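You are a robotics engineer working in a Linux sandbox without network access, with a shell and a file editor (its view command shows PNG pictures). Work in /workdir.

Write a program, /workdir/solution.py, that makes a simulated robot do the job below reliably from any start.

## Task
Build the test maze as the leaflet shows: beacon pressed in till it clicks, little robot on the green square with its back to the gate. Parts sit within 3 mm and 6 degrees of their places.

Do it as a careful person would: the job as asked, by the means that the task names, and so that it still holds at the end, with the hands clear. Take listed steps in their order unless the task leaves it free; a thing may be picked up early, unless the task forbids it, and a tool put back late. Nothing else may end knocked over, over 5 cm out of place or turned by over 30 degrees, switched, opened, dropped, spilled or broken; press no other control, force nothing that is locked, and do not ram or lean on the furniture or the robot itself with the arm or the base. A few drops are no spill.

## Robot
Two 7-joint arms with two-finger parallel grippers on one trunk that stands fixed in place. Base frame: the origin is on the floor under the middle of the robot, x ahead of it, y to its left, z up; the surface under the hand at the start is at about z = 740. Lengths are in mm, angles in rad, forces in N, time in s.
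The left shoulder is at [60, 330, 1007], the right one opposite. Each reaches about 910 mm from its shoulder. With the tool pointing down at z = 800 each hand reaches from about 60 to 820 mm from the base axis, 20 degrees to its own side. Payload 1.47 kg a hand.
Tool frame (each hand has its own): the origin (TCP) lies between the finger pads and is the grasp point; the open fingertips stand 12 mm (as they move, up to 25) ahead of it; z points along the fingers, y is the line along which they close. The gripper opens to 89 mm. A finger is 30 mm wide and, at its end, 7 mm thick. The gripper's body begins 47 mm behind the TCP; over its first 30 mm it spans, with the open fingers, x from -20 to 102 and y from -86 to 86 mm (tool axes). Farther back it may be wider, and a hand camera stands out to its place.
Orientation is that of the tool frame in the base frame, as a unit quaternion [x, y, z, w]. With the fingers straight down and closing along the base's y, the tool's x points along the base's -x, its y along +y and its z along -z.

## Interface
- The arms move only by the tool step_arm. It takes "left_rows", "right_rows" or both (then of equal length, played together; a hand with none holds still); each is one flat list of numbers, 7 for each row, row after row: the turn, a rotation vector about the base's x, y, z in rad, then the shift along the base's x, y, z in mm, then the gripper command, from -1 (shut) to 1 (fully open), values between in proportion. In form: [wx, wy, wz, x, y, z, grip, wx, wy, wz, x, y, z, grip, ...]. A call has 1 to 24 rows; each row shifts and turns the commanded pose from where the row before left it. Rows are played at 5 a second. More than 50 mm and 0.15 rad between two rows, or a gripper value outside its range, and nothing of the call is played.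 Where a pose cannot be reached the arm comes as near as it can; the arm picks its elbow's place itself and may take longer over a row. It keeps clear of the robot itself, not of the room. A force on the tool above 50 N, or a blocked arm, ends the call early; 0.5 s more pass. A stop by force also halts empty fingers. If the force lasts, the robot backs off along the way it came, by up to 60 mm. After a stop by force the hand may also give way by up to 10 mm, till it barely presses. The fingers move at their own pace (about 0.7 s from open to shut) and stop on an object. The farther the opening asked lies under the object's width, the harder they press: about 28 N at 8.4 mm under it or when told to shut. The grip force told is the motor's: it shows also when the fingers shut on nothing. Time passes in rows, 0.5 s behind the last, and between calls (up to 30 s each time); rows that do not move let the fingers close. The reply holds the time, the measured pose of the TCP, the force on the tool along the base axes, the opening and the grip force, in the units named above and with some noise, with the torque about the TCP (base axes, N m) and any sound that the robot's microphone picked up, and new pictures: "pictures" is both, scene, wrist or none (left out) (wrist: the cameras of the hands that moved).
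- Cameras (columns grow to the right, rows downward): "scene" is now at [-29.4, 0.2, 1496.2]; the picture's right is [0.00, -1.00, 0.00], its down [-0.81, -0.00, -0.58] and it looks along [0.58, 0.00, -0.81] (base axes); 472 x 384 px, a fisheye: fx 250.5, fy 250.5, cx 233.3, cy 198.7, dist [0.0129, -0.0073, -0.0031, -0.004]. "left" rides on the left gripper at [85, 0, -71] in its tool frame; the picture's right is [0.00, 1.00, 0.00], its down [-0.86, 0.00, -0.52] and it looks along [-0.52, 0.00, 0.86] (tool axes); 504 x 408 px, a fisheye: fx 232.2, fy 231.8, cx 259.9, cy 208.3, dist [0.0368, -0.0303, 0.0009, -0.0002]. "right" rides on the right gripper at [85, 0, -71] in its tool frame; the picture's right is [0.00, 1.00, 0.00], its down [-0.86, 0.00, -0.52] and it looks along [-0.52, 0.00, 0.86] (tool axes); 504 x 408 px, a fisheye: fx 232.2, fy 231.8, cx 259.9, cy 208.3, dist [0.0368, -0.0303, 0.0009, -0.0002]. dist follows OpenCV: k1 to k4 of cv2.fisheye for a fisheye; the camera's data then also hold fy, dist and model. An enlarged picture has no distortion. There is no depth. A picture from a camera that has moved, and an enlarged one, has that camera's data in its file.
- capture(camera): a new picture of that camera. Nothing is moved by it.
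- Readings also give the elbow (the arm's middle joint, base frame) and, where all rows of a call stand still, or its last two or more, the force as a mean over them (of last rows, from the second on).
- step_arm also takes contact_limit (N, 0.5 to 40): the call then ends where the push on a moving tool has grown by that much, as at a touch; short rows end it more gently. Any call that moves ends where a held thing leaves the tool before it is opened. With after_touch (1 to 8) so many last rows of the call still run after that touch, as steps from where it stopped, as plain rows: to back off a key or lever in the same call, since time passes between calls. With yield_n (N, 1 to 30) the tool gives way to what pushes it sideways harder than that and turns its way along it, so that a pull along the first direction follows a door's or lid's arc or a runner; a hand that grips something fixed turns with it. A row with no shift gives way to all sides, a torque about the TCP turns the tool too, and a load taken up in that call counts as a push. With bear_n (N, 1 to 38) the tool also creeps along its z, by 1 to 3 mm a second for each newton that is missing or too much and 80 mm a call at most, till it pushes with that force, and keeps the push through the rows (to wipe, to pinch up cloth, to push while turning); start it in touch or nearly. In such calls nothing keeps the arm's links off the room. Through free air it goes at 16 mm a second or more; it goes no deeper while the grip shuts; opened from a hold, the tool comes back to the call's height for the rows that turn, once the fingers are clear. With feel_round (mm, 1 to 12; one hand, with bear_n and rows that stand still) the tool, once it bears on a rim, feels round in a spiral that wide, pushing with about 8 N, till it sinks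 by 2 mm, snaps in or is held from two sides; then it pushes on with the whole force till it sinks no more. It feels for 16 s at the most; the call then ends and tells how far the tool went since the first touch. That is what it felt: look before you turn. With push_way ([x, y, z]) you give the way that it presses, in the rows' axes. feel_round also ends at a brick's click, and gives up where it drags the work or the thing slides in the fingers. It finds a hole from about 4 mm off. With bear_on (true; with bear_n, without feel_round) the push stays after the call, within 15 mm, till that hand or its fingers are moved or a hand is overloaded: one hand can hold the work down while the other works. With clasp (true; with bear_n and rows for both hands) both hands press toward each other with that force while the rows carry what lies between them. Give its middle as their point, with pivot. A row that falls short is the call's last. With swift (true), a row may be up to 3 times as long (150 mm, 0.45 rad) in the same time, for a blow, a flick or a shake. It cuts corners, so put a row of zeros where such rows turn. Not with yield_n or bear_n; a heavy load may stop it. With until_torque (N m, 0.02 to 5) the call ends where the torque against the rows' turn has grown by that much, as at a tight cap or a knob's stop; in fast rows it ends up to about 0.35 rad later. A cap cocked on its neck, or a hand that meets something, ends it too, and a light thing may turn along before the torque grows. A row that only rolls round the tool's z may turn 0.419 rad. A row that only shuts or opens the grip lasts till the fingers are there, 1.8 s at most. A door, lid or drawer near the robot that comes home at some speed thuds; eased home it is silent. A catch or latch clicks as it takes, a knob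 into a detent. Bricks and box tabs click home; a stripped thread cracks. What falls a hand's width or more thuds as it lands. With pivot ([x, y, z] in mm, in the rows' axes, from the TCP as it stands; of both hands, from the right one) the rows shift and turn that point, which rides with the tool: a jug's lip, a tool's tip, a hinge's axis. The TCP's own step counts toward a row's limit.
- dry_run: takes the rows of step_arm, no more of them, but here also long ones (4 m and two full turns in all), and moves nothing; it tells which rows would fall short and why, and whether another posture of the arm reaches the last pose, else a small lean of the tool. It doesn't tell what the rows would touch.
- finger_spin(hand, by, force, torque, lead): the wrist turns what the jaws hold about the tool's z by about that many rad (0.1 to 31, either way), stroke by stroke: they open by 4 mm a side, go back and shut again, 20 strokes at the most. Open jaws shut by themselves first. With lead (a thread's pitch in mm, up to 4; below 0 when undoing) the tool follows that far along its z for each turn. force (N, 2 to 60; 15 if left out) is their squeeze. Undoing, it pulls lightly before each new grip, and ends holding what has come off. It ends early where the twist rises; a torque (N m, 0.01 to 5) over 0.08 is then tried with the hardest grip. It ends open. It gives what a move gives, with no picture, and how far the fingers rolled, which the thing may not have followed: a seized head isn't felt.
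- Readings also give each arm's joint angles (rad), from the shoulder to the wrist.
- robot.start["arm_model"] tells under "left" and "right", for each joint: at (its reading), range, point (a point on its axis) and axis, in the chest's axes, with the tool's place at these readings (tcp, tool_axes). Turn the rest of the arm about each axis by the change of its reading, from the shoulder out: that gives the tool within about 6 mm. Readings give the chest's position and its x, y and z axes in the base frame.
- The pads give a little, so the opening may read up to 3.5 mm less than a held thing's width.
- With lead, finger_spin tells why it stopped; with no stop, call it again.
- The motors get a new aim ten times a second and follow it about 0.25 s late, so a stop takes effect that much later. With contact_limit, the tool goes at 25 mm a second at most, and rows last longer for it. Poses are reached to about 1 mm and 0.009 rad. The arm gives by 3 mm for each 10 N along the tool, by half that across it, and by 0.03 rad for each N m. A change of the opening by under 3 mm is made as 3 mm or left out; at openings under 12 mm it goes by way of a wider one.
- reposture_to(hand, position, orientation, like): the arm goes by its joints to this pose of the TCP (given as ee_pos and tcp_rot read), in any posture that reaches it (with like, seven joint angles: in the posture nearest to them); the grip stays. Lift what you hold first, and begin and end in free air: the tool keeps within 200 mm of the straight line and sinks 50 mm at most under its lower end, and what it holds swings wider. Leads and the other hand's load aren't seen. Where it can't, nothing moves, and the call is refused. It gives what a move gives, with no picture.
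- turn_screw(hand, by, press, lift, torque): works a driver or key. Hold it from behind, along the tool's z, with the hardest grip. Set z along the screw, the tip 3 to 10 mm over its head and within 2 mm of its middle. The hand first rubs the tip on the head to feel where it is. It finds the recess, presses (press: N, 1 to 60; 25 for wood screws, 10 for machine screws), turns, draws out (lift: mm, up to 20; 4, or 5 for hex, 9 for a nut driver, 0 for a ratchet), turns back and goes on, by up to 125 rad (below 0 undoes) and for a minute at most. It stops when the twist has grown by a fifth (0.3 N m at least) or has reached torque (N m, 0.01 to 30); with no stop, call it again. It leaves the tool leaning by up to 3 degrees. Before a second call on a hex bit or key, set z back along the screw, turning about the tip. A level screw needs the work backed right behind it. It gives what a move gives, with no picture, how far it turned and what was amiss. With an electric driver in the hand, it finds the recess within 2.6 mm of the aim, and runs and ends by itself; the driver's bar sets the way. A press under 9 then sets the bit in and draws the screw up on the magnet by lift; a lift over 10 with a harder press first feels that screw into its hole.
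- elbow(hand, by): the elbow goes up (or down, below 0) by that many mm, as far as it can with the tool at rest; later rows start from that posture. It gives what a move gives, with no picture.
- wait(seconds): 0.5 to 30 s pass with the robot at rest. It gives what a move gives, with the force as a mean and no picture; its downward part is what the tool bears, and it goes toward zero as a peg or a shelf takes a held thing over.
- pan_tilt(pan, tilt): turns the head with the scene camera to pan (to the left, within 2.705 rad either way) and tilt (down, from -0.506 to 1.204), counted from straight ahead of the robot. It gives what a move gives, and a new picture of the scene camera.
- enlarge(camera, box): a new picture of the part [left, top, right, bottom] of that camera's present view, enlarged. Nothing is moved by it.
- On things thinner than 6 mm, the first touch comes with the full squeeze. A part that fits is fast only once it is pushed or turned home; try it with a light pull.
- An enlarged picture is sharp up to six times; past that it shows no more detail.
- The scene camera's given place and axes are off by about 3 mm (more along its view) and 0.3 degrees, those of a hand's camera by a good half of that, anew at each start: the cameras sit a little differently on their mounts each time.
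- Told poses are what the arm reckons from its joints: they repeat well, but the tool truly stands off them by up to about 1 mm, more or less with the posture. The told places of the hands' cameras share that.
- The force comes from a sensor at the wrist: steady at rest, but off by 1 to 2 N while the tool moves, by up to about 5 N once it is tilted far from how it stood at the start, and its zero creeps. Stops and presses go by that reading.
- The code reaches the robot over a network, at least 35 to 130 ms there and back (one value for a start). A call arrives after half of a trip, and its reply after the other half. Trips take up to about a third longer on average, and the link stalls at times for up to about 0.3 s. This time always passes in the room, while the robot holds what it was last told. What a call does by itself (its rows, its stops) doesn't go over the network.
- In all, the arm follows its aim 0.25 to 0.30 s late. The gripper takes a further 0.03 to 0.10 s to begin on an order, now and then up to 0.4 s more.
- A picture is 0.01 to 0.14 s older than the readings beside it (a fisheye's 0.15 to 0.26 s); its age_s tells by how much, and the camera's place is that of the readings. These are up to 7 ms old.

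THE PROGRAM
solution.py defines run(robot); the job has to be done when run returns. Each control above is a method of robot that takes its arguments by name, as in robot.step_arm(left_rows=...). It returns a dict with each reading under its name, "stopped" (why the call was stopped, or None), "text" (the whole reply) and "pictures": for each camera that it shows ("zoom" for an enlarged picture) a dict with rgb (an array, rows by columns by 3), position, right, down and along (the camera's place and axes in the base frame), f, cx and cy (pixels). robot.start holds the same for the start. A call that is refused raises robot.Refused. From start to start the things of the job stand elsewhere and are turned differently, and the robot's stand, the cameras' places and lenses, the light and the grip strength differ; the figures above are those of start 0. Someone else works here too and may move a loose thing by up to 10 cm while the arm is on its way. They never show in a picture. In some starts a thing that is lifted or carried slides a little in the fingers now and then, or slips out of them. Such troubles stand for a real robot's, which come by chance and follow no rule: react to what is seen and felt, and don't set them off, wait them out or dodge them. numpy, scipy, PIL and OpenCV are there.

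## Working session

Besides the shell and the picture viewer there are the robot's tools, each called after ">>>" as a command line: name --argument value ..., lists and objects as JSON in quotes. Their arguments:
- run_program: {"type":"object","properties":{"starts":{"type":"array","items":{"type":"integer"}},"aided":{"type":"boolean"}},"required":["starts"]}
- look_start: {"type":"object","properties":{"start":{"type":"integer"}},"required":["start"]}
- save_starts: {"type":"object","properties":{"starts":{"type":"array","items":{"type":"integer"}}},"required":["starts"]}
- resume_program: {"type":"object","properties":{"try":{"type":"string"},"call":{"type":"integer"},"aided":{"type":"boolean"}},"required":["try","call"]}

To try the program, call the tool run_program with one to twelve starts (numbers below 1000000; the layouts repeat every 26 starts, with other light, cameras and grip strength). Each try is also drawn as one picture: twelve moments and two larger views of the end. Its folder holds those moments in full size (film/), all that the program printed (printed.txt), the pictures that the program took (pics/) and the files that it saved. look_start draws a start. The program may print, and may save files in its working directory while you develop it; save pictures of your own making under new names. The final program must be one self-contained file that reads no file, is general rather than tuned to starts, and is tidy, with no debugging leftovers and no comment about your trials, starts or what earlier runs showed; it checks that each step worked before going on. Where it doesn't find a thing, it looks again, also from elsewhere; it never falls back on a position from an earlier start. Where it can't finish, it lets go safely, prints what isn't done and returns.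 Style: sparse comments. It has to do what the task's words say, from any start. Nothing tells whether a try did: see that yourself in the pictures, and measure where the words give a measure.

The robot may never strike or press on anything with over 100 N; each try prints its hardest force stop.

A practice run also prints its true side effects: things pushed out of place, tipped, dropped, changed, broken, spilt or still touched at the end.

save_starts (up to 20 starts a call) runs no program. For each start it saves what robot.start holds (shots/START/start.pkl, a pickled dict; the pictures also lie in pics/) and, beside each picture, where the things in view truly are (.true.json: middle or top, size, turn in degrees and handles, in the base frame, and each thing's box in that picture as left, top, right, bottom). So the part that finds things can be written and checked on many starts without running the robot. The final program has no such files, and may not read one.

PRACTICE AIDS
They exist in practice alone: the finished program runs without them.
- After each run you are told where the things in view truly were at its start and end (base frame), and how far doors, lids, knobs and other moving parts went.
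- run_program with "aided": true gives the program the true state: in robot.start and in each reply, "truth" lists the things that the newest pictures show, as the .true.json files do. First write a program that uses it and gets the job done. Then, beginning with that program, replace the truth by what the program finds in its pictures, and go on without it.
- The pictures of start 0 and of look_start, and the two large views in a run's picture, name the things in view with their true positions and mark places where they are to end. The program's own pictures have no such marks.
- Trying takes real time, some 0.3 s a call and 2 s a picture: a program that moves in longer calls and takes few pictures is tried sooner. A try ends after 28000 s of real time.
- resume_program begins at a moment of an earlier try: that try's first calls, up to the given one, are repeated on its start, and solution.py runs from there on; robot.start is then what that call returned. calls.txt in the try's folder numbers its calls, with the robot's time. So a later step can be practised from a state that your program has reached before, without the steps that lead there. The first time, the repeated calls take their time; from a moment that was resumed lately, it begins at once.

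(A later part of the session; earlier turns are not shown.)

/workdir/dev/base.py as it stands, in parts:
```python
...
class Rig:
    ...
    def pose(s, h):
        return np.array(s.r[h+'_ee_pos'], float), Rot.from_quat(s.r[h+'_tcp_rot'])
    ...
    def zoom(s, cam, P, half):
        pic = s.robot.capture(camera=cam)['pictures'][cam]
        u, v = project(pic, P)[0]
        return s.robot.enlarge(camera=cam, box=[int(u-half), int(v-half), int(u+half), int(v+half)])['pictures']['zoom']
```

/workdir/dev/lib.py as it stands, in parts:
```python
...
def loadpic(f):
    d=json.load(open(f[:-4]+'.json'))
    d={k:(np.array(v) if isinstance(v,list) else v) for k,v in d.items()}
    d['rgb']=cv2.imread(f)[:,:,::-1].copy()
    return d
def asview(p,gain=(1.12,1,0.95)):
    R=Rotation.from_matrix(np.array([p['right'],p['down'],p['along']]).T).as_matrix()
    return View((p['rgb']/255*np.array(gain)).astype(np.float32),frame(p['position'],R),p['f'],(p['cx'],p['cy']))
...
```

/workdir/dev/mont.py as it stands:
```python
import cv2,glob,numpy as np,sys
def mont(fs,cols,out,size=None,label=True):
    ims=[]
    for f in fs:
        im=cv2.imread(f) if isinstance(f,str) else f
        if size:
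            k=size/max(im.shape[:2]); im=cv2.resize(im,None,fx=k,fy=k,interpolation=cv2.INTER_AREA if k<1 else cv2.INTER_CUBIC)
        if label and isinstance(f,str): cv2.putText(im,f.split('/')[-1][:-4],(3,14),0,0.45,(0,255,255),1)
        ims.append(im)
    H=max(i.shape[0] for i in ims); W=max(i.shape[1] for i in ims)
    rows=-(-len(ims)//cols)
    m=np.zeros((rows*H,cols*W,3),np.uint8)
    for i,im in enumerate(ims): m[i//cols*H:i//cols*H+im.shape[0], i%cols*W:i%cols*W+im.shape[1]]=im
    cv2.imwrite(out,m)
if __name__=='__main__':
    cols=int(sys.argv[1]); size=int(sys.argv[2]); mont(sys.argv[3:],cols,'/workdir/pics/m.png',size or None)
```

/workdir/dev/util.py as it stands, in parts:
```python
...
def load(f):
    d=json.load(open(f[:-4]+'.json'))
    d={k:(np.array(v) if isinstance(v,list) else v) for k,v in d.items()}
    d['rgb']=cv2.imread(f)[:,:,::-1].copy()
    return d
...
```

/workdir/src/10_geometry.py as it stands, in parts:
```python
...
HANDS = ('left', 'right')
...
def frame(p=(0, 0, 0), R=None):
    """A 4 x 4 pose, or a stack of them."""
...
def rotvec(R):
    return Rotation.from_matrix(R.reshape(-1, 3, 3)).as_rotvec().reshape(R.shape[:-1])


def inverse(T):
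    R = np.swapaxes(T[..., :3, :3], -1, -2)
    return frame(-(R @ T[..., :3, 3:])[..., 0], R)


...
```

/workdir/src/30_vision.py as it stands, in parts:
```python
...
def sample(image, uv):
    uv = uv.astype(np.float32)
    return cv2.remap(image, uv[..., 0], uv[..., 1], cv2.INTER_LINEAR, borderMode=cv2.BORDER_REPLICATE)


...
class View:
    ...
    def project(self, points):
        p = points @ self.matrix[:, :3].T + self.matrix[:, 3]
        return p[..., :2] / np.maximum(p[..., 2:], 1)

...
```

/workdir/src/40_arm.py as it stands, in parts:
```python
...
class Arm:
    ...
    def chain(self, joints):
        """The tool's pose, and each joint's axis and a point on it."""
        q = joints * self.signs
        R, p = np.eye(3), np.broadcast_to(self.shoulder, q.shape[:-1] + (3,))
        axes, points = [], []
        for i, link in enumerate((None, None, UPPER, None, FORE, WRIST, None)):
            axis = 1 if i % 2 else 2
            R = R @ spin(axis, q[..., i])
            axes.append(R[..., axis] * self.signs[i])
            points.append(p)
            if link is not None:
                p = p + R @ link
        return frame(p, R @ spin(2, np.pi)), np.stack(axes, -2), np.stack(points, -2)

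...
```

```bash
cd /workdir; head -c 2500 runs/009_start0/printed.txt
```

```text
t 2.5 dq 1.57 err [-0.6  0.1  0.3] 0.26 q [-0.16 -0.84 -0.28  2.3  -0.21  1.66 -0.9 ] off 0.01
t 2.5 dq 1.45 err [ 0.2  0.5 -0.2] 0.12 q [-0.52 -0.13  0.44  2.39 -1.38  0.62 -1.2 ] off 0.02
    down [ -0.2  -1.5 -80.1] [ 0.11  0.    0.13  0.16 -0.05  0.18  0.26]
t 3.9 dq 2.75 err [-0.5 -0.1 -0.1] 0.12 q [ 0.33 -0.32 -0.12  2.57  1.37  0.66  1.2 ] off 0.02
    down [  0.6   0.5 -79.9] [-0.16  0.01 -0.12  0.16  0.01  0.19 -0.27]
t 4.2 dq 2.98 err [ 0.1  0.1 -0.1] 0.23 q [-0.14 -0.34  0.37  2.58 -1.61  0.24 -1.2 ] off 0.03
    down [ -0.2  -0.9 -79.5] [ 0.21  0.02  0.09  0.19 -0.16  0.28  0.38]
        (0.5, 0, 0) [ 0.9  0.2 -0.3] [0.6, -0.1, 0.0]
        (0, 0.5, 0) [-0.1  1.   0. ] [1.1, -0.2, 0.0]
        (0, 0, 0) [ 0.  -0.1  0.1] [1.0, 0.0, -0.2]
        (0, 0, 0) [0. 0. 0.] [0.9, -0.1, -0.3]
        (-1, -1, 0) [-1.  -0.8 -0.3] [1.0, -0.2, 0.0]
        (0.3, 0.3, -2) [ 0.  -0.1 -1.8] [0.9, -0.3, 0.2]
        (0, 0, 0) [0. 0. 0.] [1.0, -0.3, 0.3]
t 4.1 dq 3.00 err [0.5 0.1 0.1] 0.21 q [-0.12  0.14  0.44  1.97  0.53  0.83  1.8 ] off 0.07
    down [ -0.6   0.5 -80.3] [-0.03  0.01 -0.05  0.01  0.04  0.03 -0.11]
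t 5.0 dq 3.75 err [ 0.1 -0.3  0.3] 0.17 q [-0.06 -0.09  0.43  2.1   0.04  1.13 -1.95] off 0.01
    down [  0.1   0.4 -80.5] [ 0.02  0.   -0.02 -0.   -0.    0.    0.  ]
t 5.8 dq 4.42 err [ 0.4 -0.  -0.4] 0.15 q [ 0.54  0.23  0.29  1.72 -0.35  1.54  2.48] off 0.0
    down [ -0.4  -0.2 -79.7] [ 0.04 -0.    0.02  0.01  0.01  0.01  0.05]
        (0.5, 0, 0) [ 0.8 -0.1  0. ] [-0.2, 0.2, 1.0]
        (0, 0.5, 0) [ 0.1  1.2 -0.1] [-0.2, -0.1, 1.1]
        (0, 0, 0) [ 0.  -0.1  0. ] [-0.1, -0.1, 1.0]
        (0, 0, 0) [0. 0. 0.] [-0.1, 0.0, 1.1]
        (-1, -1, 0) [-1.3 -1.2  0.1] [-0.5, 0.0, 1.0]
        (0.3, 0.3, -2) [ 0.   0.1 -2.2] [-0.5, -0.1, 1.2]
        (0, 0, 0) [0.1 0.  0.3] [-0.5, 0.0, 1.2]
t 6.1 dq 4.72 err [ 0.5 -0.2  0.3] 0.09 q [ 1.1  -0.55 -0.68  2.57 -0.85  0.65 -2.25] off 0.02
    down [ -1.1   0.3 -80.7] [-0.01  0.01  0.2   0.03 -0.07  0.05  0.26]
t 3.1 dq 2.05 err [ 0.4 -0.3  0.1] 0.26 q [-0.24 -0.31 -0.1   2.32 -0.04  1.13 -0.22] off 0.01
    down [ -0.3   0.4 -79.7] [ 0.01 -0.   -0.    0.   -0.01 -0.    0.01]
t 2.0 dq 0.90 err [ 0.1 -0.4 -0.2] 0.13 q [-0.05  0.25  0.01  1.69 -0.    1.2   0.68] off 0.05
    down [  0.1   0.2 -79.2] [-0.04 -0.    0.04  0.   -0.02 -0.    0.01]
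        (0.5, 0, 0) [-0.2  0.3 -0.5] [-0.6, 0.4, -0.1]
        (0, 0.5, 0) [ 1.1  0.  -0.2] [-0.3, 0.5, 0.0]
        (0, 0, 0) [-0.1  0.   0.1] [-0.3, 0.7, 0.1]
   
```

```bash
cd /workdir; sed -i 's/(None, None, UPPER, None, FORE, WRIST, None)/(None, None, UPPER, FORE, None, WRIST, None)/' src/40_arm.py
python3 - <<'EOF'
exec(open('/workdir/dev/lib.py').read())
from scipy.optimize import least_squares
data=[]
for s in (0,1,3,7,9):
    log=pickle.load(open(f'runs/008_start{s}/log.pkl','rb')); fs=sorted(glob.glob(f'runs/008_start{s}/pics/*zoom.png'))
    for k,h in enumerate(HANDS):
        r=log[2*k][1]; T=frame(r[h+'_ee_pos'],Rotation.from_quat(r[h+'_tcp_rot']).as_matrix())
        vs=[asview(loadpic(f)) for f in fs[4*k:4*k+3]]
        for v in vs: v.pose=inverse(T)@v.pose
        data.append((vs,r[h+'_width']))
        print(s,h,vs[0].eye,np.degrees(rotvec(vs[0].pose[:3,:3]@data[0][0][0].pose[:3,:3].T)),r[h+'_width'],round(vs[1].focal,1),vs[1].centre)
pickle.dump([([ (v.image,v.pose,v.focal,v.centre) for v in vs],w) for vs,w in data],open('dev/fingers.pkl','wb'))
o=[]
for i in (0,2,5):
    v=data[i][0][1]
    a,b=np.meshgrid(np.arange(-25,25,.1),np.arange(-32,18,.1))
    im=sample(v.image,v.project(np.stack([a,np.full_like(a,-44.4),b],-1)))
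    im=np.clip(im**0.45*300,0,255).astype(np.uint8)[:,:,::-1].copy()
    for x in range(0,500,50):
        for y in range(20,500,50): cv2.circle(im,(x,y),1 if (x,y)!=(250,320) else 3,(0,255,0),-1)
    o.append(im)
mont(o,3,'pics/m.png')
EOF
```

```text
0 left [ 85.2   1.7 -70.7] [0. 0. 0.] 88.8 765.5 [662.8 -72.8]
0 right [ 84.2    0.16 -69.5 ] [-0.03 -0.05 -0.05] 88.8 765.5 [662.8 -72.8]
1 left [ 83.66   0.9  -70.87] [ 0.    0.06 -0.05] 88.9 765.5 [662.8 -72.8]
1 right [ 84.    -0.54 -69.6 ] [-0.1   0.05 -0.04] 88.9 765.5 [662.8 -72.8]
3 left [ 86.2  -1.1 -70.3] [-0.08 -0.11  0.  ] 88.8 765.5 [662.8 -72.8]
3 right [ 86.     0.03 -69.3 ] [-0.05 -0.09 -0.05] 88.8 765.5 [662.8 -72.8]
7 left [ 84.6   -1.64 -70.6 ] [ 0.02  0.01 -0.04] 88.8 765.5 [662.8 -72.8]
7 right [ 86.1  -0.7 -69.5] [ 0.07  0.01 -0.02] 88.8 765.5 [662.8 -72.8]
9 left [ 84.24   1.43 -70.43] [ 0.02 -0.06 -0.13] 88.9 765.5 [662.8 -72.8]
9 right [ 84.3    0.13 -69.4 ] [ 0.03  0.03 -0.05] 88.9 765.5 [662.8 -72.8]
```

View /workdir/pics/m.png

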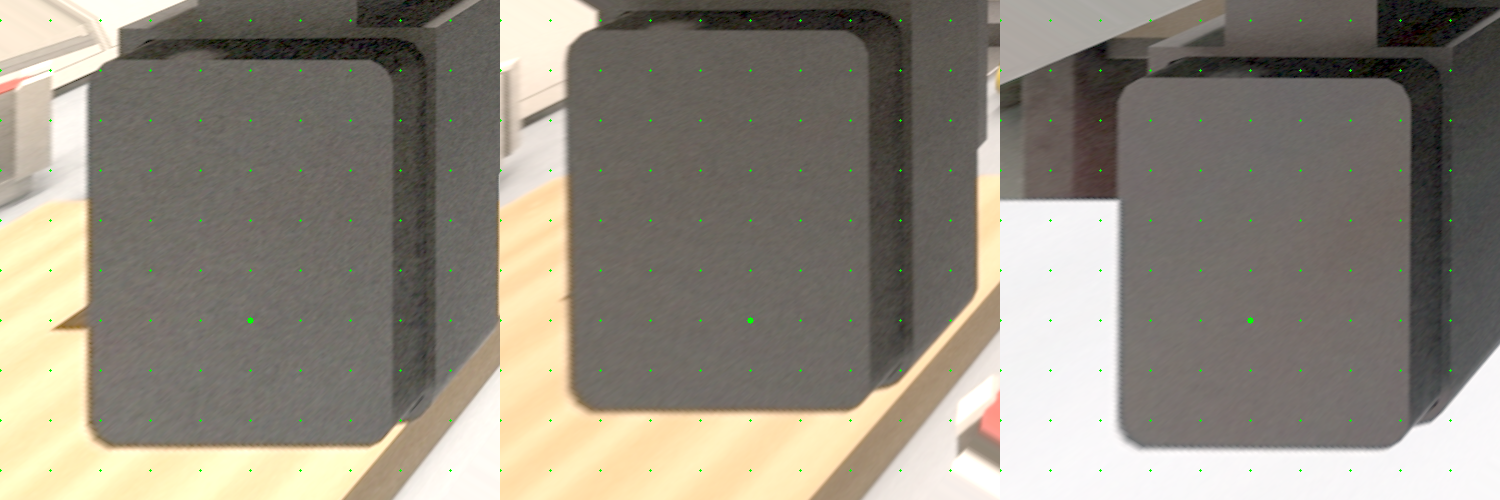

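```bash
cd /workdir && ls -la . src dev runs && wc -l src/*.py
```

```text
.:
total 76
drwxr-xr-x  8 agent agent  4096 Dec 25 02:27 .
drwxr-xr-x 22 root  root   4096 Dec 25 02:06 ..
drwxr-xr-x  2 agent agent  4096 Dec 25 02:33 dev
drwxr-xr-x  2 agent agent  4096 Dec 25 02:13 pics
drwxr-xr-x 19 agent agent  4096 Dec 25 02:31 runs
drwxr-xr-x 15 agent agent  4096 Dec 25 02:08 shots
-rw-r--r--  1 agent agent 38000 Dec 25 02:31 solution.py
drwxr-xr-x  2 agent agent  4096 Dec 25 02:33 src
drwxr-xr-x  3 agent agent  4096 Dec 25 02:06 start0

dev:
total 89340
drwxr-xr-x 2 agent agent     4096 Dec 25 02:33 .
drwxr-xr-x 8 agent agent     4096 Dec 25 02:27 ..
-rw-r--r-- 1 agent agent     1667 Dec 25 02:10 base.py
-rw-r--r-- 1 agent agent 91454046 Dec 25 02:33 fingers.pkl
-rw-r--r-- 1 agent agent     1426 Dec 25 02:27 lib.py
-rw-r--r-- 1 agent agent      827 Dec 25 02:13 mont.py
-rw-r--r-- 1 agent agent     1926 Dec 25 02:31 t1.py
-rw-r--r-- 1 agent agent     1553 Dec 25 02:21 util.py

runs:
total 76
drwxr-xr-x 19 agent agent 4096 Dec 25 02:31 .
drwxr-xr-x  8 agent agent 4096 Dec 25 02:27 ..
drwxr-xr-x  3 agent agent 4096 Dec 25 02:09 002_start1
drwxr-xr-x  4 agent agent 4096 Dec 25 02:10 003_start0
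drwxr-xr-x  4 agent agent 4096 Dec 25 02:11 004_start0
drwxr-xr-x  4 agent agent 4096 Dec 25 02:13 005_start0
drwxr-xr-x  4 agent agent 4096 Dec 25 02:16 006_start0
drwxr-xr-x  4 agent agent 4096 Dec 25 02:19 007_start10
drwxr-xr-x  4 agent agent 4096 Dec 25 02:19 007_start2
drwxr-xr-x  4 agent agent 4096 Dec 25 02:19 007_start4
drwxr-xr-x  4 agent agent 4096 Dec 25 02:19 007_start5
drwxr-xr-x  4 agent agent 4096 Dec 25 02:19 007_start6
drwxr-xr-x  4 agent agent 4096 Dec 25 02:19 007_start8
drwxr-xr-x  4 agent agent 4096 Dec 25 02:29 008_start0
drwxr-xr-x  4 agent agent 4096 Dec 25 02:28 008_start1
drwxr-xr-x  4 agent agent 4096 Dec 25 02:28 008_start3
drwxr-xr-x  4 agent agent 4096 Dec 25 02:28 008_start7
drwxr-xr-x  4 agent agent 4096 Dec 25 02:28 008_start9
drwxr-xr-x  4 agent agent 4096 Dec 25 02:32 009_start0

src:
total 52
drwxr-xr-x 2 agent agent  4096 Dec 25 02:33 .
drwxr-xr-x 8 agent agent  4096 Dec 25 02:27 ..
-rw-r--r-- 1 agent agent  2121 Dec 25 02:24 10_geometry.py
-rw-r--r-- 1 agent agent  9397 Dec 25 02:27 20_shapes.py
-rw-r--r-- 1 agent agent 17179 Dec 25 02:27 30_vision.py
-rw-r--r-- 1 agent agent  7377 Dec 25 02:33 40_arm.py
   85 src/10_geometry.py
  217 src/20_shapes.py
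  330 src/30_vision.py
  149 src/40_arm.py
  781 total
```

```bash
cd /workdir && cat src/10_geometry.py src/20_shapes.py
```

```text
"""Builds the test maze from its leaflet: posts, beacon, walls, little robot, gate."""
import itertools

import cv2
import numpy as np
from scipy.spatial import ConvexHull
from scipy.spatial.transform import Rotation

X, Y, Z = np.eye(3)
HANDS = ('left', 'right')
RNG = np.random.default_rng(0)


# ---------------------------------------------------------------- frames

def frame(p=(0, 0, 0), R=None):
    """A 4 x 4 pose, or a stack of them."""
    p = np.asarray(p, float)
    R = np.eye(3) if R is None else np.asarray(R)
    T = np.zeros(np.broadcast_shapes(p.shape[:-1], R.shape[:-2]) + (4, 4))
    T[..., :3, :3], T[..., :3, 3], T[..., 3, 3] = R, p, 1
    return T


def rotation(vector):
    vector = np.asarray(vector, float)
    return Rotation.from_rotvec(vector.reshape(-1, 3)).as_matrix().reshape(vector.shape + (3,))


def turn(axis, degrees):
    return frame(R=rotation(np.radians(degrees)[..., None] * axis))


def rotvec(R):
    return Rotation.from_matrix(R.reshape(-1, 3, 3)).as_rotvec().reshape(R.shape[:-1])


def inverse(T):
    R = np.swapaxes(T[..., :3, :3], -1, -2)
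    return frame(-(R @ T[..., :3, 3:])[..., 0], R)


def apply(T, points):
    return points @ np.swapaxes(T[..., :3, :3], -1, -2) + T[..., None, :3, 3]


def shifted(T, vector):
    return frame(vector) @ T


def nudged(T, steps, about):
    """T shifted by steps[..., :3] and turned by steps[..., 3:] about a point."""
    R = rotation(steps[..., 3:])
    return frame(about + steps[..., :3] - R @ about, R) @ T


def difference(A, B):
    """The shift and the rotation vector that take pose B to pose A."""
    return A[..., :3, 3] - B[..., :3, 3], rotvec(A[..., :3, :3] @ np.swapaxes(B[..., :3, :3], -1, -2))


def norm(v):
    return np.linalg.norm(v, axis=-1)


def unit(v):
    return v / (norm(v)[..., None] + 1e-12)


def ramp(value, low, high):
    return np.clip((value - low) / (high - low), 0, 1)


def heading(T):
    return np.degrees(np.arctan2(T[1, 0], T[0, 0]))


def lean(T):
    return np.degrees(np.arccos(np.clip(T[..., 2, 2], -1, 1)))


def levelled(T):
    return frame(T[:3, 3]) @ turn(Z, heading(T))


# ---------------------------------------------------------------- shapes

GREY, RED, GREEN, YELLOW, ORANGE, BLUE, WOOD, DARK, PLAIN = range(9)
PITCH, SLAB, HEIGHT, PEG = 84.0, 15.0, 36.0, 10.0


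class Solid:
    """A convex piece with one colour, and perhaps another on top."""

    def __init__(self, points, colour, top=None):
        self.points = np.array(points, float)
        planes = ConvexHull(self.points).equations
        self.planes = planes[np.unique(planes.round(4) + 0.0, axis=0, return_index=True)[1]]
        on = abs(self.planes[:, :3] @ self.points.T + self.planes[:, 3:]) < 1e-4
        self.faces, self.edges = [], []
        for plane, mask in zip(self.planes, on):
            normal, corners = plane[:3], self.points[mask]
            spokes = corners - corners.mean(0)
            order = np.argsort(np.arctan2(np.cross(spokes[0], spokes) @ normal, spokes @ spokes[0]))
            self.faces.append((corners[order], normal, top if top is not None and normal[2] > 0.99 else colour))
        for i, j in itertools.combinations(range(len(on)), 2):
            ends = self.points[on[i] & on[j]]
            if len(ends) >= 2:
                along = ends @ np.cross(self.planes[i, :3], self.planes[j, :3])
                self.edges.append((ends[[along.argmin(), along.argmax()]], self.planes[i, :3], self.planes[j, :3]))


def ring(x, y, z):
    return [(a, b, z) for a in x for b in y]


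def block(x, y, z, colour, top=None):
    return Solid(ring(x, y, z[0]) + ring(x, y, z[1]), colour, top)


def prism(outline, z, colour):
    return Solid([(x, y, h) for x, y in outline for h in z], colour)


def lathe(profile, colour, T=np.eye(4), sides=20):
    angles = np.arange(sides) * 2 * np.pi / sides
    points = [(r * np.cos(a), r * np.sin(a), z) for r, z in profile for a in angles]
    return Solid(apply(T, np.array(points)), colour)


def span(half, middle=0.0):
    return middle - half, middle + half


def boxes_of(*extents):
    """Boxes, given by their x, y and z ranges, as poses and half sizes."""
    extents = np.sort(np.array(extents, float), -1)
    return frame(extents.mean(-1)), (extents[..., 1] - extents[..., 0]) / 2


class Shape:
    """Convex solids, sampled along their edges and over their faces, and boxes that bound them."""

    def __init__(self, solids, extents, spacing=2.0):
        self.solids = solids
        self.boxes, self.halves = boxes_of(*extents)
        self.corners = np.vstack([s.points for s in solids])
        self.middle = (self.corners.min(0) + self.corners.max(0)) / 2
        self.radius = norm(self.corners - self.middle).max()
        count = max(len(s.planes) for s in solids)
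        self.planes = np.array([s.planes[np.arange(count) % len(s.planes)] for s in solids])
        edges, spots = [], []
        for solid in solids:
            for (a, b), left, right in solid.edges:
                n = max(1, round(norm(b - a) / spacing))
                for t in (np.arange(n) + 0.5) / n:
                    edges.append([*(a + t * (b - a)), *unit(b - a), *left, *right, norm(b - a) / n])
            for corners, normal, colour in solid.faces:
                if colour < DARK:
                    spots += [[*p, *normal, area, colour] for p, area in face_spots(corners, normal, 2 * spacing)]
        edges, spots = np.array(edges), np.array(spots).reshape(-1, 8)
        self.edges = edges[~self.inside(edges[:, :3] + 0.03 * unit(edges[:, 6:9] + edges[:, 9:12]))]
        self.spots = spots[~self.inside(spots[:, :3] + 0.03 * spots[:, 3:6])]

    def inside(self, points):
        inside = np.zeros(len(points), bool)
        for solid in self.solids:
            inside |= (points @ solid.planes[:, :3].T + solid.planes[:, 3]).max(1) < -0.005
        return inside


def face_spots(corners, normal, spacing):
    sides = np.roll(corners, -1, 0) - corners
    u = unit(sides[norm(sides).argmax()])
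    axes = np.array([u, np.cross(normal, u)])
    flat = (corners - corners[0]) @ axes.T
    low, size = flat.min(0), np.ptp(flat, axis=0)
    counts = np.maximum(1, np.round(size / spacing)).astype(int)
    grid = (np.indices(counts).reshape(2, -1).T + 0.5) / counts * size + low
    points = corners[0] + grid @ axes
    keep = (np.cross(sides, points[:, None] - corners) @ normal).min(1) > -1e-6
    return [(p, size.prod() / counts.prod()) for p in points[keep]]


def post_solids(x=0.0, y=0.0, peg=True):
    solids = [block(span(4.5, x), span(4.5, y), (0, 35), GREY, RED)]
    for a, b in itertools.product((-1, 1), repeat=2):
        wide = (x + 2.4 * a, x + 8 * a), (y + 2.4 * b, y + 8 * b)
        narrow = (x + 3.5 * a, x + 8 * a), (y + 3.5 * b, y + 8 * b)
        solids.append(Solid(ring(*wide, 0) + ring(*wide, 34.8) + ring(*narrow, HEIGHT), GREY))
    if peg:
        solids.append(Solid(ring(span(5), span(5), 0) + ring(span(5), span(5), -8.5)
                            + ring(span(3.5), span(3.5), -PEG), GREY))
    return solids


def wall_shape(side, top):
    solids = [block(span(33.4), span(5), (0, HEIGHT), side, top)]
    for a in (-1, 1):
        solids.append(Solid(ring((33.4 * a, 37 * a), span(2), 35.4) + ring((33.4 * a, 37 * a), span(2), 3)
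                            + ring((33.4 * a, 35.5 * a), span(1), 0), side))
    return Shape(solids, [(span(33.4), span(5), (0, HEIGHT)), (span(37), span(2), (0, HEIGHT))])


def beacon_shape():
    return Shape([lathe([(12, 0), (12, 48)], YELLOW),
                  lathe([(9.4, 48), (9.4, 55), (7.2, 60), (3, 62)], ORANGE),
                  lathe([(4.8, 0), (4.8, -7.5), (3.2, -PEG)], DARK, sides=12)],
                 [(span(12), span(12), (0, 48)), (span(9), span(9), (48, 62)), (span(5), span(5), (-PEG, 0))])


def robot_shape():
    plate = [(x, y * s) for x, y in ((-25, 16), (13, 16), (25, 7.5)) for s in (-1, 1)]
    solids = [block((-22, 8), span(12), (5, 51.9), BLUE), prism(plate, (3, 5), BLUE),
              block((-20, -9), span(4), (51.9, 52), GREY),
              prism([(-9, -10), (-9, 10), (5.7, 0)], (51.9, 52), GREY)]
    for s in (-1, 1):
        solids.append(lathe([(11, -3), (11, 3)], DARK, frame((-9, 19.5 * s, 11)) @ turn(X, 90), 16))
    return Shape(solids, [((-22, 8), span(12), (0, 52)), ((-20, 2), span(22.5), (0, 22)),
                          (span(25), span(16), (0, 12))])


def node(row, column):
    """A grid point in the board's frame; rows count from the gate's side, columns from the left."""
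    return np.array([(row - 1.5) * PITCH, (2 - column) * PITCH, 0])


def slot(a, b):
    return frame((node(*a) + node(*b)) / 2) @ turn(Z, 90 * (a[0] == b[0]))


NODES = list(itertools.product(range(4), range(5)))
HOLES = [n for n in NODES if 0 < n[0] < 3 and 0 < n[1] < 4]
LINKS = [(a, b) for a in NODES for b in ((a[0] + 1, a[1]), (a[0], a[1] + 1)) if b in NODES]
INNER = [link for link in LINKS if link[0] in HOLES or link[1] in HOLES]
GATEWAY = ((0, 0), (0, 1))
START, SOCKET = node(0.5, 0.5), node(2.5, 0.5)


def board_shape():
    solids = [block(span(144), span(186), (-SLAB, 0), DARK)]
    extents = [(span(144), span(186), (-SLAB, 0))]
    for s in (-1, 1):
        extents += [(span(11), (186 * s, 206 * s), (-SLAB, 3 - SLAB)), (span(5), span(5, 196 * s), (-SLAB, 6 - SLAB))]
        solids.append(block(*extents[-2], PLAIN))
    for n in NODES:
        x, y, _ = node(*n)
        if n in HOLES:
            solids.append(block(span(5.3, x), span(5.3, y), (0, 0.02), DARK))
        else:
            solids += post_solids(x, y, peg=False)
            extents.append((span(8, x), span(8, y), (0, HEIGHT)))
    for a, b in LINKS:
        if (a, b) not in INNER + [GATEWAY]:
            x, y, _ = slot(a, b)[:3, 3]
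            halves = (5, 33.4) if a[0] == b[0] else (33.4, 5)
            extents.append((span(halves[0], x), span(halves[1], y), (0, HEIGHT)))
            solids.append(block(*extents[-1], GREY, RED))
    for (x, y, _), half, z, colour in ((START, 31, 0.02, GREEN), (SOCKET, 31, 0.02, YELLOW),
                                       (SOCKET, 15, 0.06, DARK), (SOCKET, 5.3, 0.1, DARK)):
        solids.append(block(span(half, x), span(half, y), (z - 0.02, z), colour))
    return Shape(solids, extents, spacing=4.0)


def plain_shape(extent, colour, spacing, extents=None):
    return Shape([block(*extent, colour)], extents or [extent], spacing)


SHAPES = {
    'post': Shape(post_solids(), [(span(8), span(8), (0, HEIGHT)), (span(5), span(5), (-PEG, 0))]),
    'wall': wall_shape(GREY, RED),
    'gate': wall_shape(GREEN, GREEN),
    'beacon': beacon_shape(),
    'robot': robot_shape(),
    'board': board_shape(),
    'post holder': plain_shape((span(100), span(50), (0, 16)), WOOD, 6),
    'wall holder': plain_shape((span(139), span(44), (0, 8)), WOOD, 6,
                               [(span(139), span(44), (0, 8)), (span(133), span(30), (0, 14))]),
}


class Thing:
    def __init__(self, kind, pose, shape=None):
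        self.kind, self.pose, self.shape = kind, pose, shape or SHAPES[kind]
        self.goal = None
        self.failures = 0

    @property
    def middle(self):
        return apply(self.pose, self.shape.middle[None])[0]

    def __str__(self):
        return f'{self.kind} at {self.middle.round().astype(int).tolist()}'


def boxes_in(things):
    if not things:
        return np.zeros((0, 4, 4)), np.zeros((0, 3))
    return (np.concatenate([t.pose @ t.shape.boxes for t in things]),
            np.concatenate([t.shape.halves for t in things]))
```

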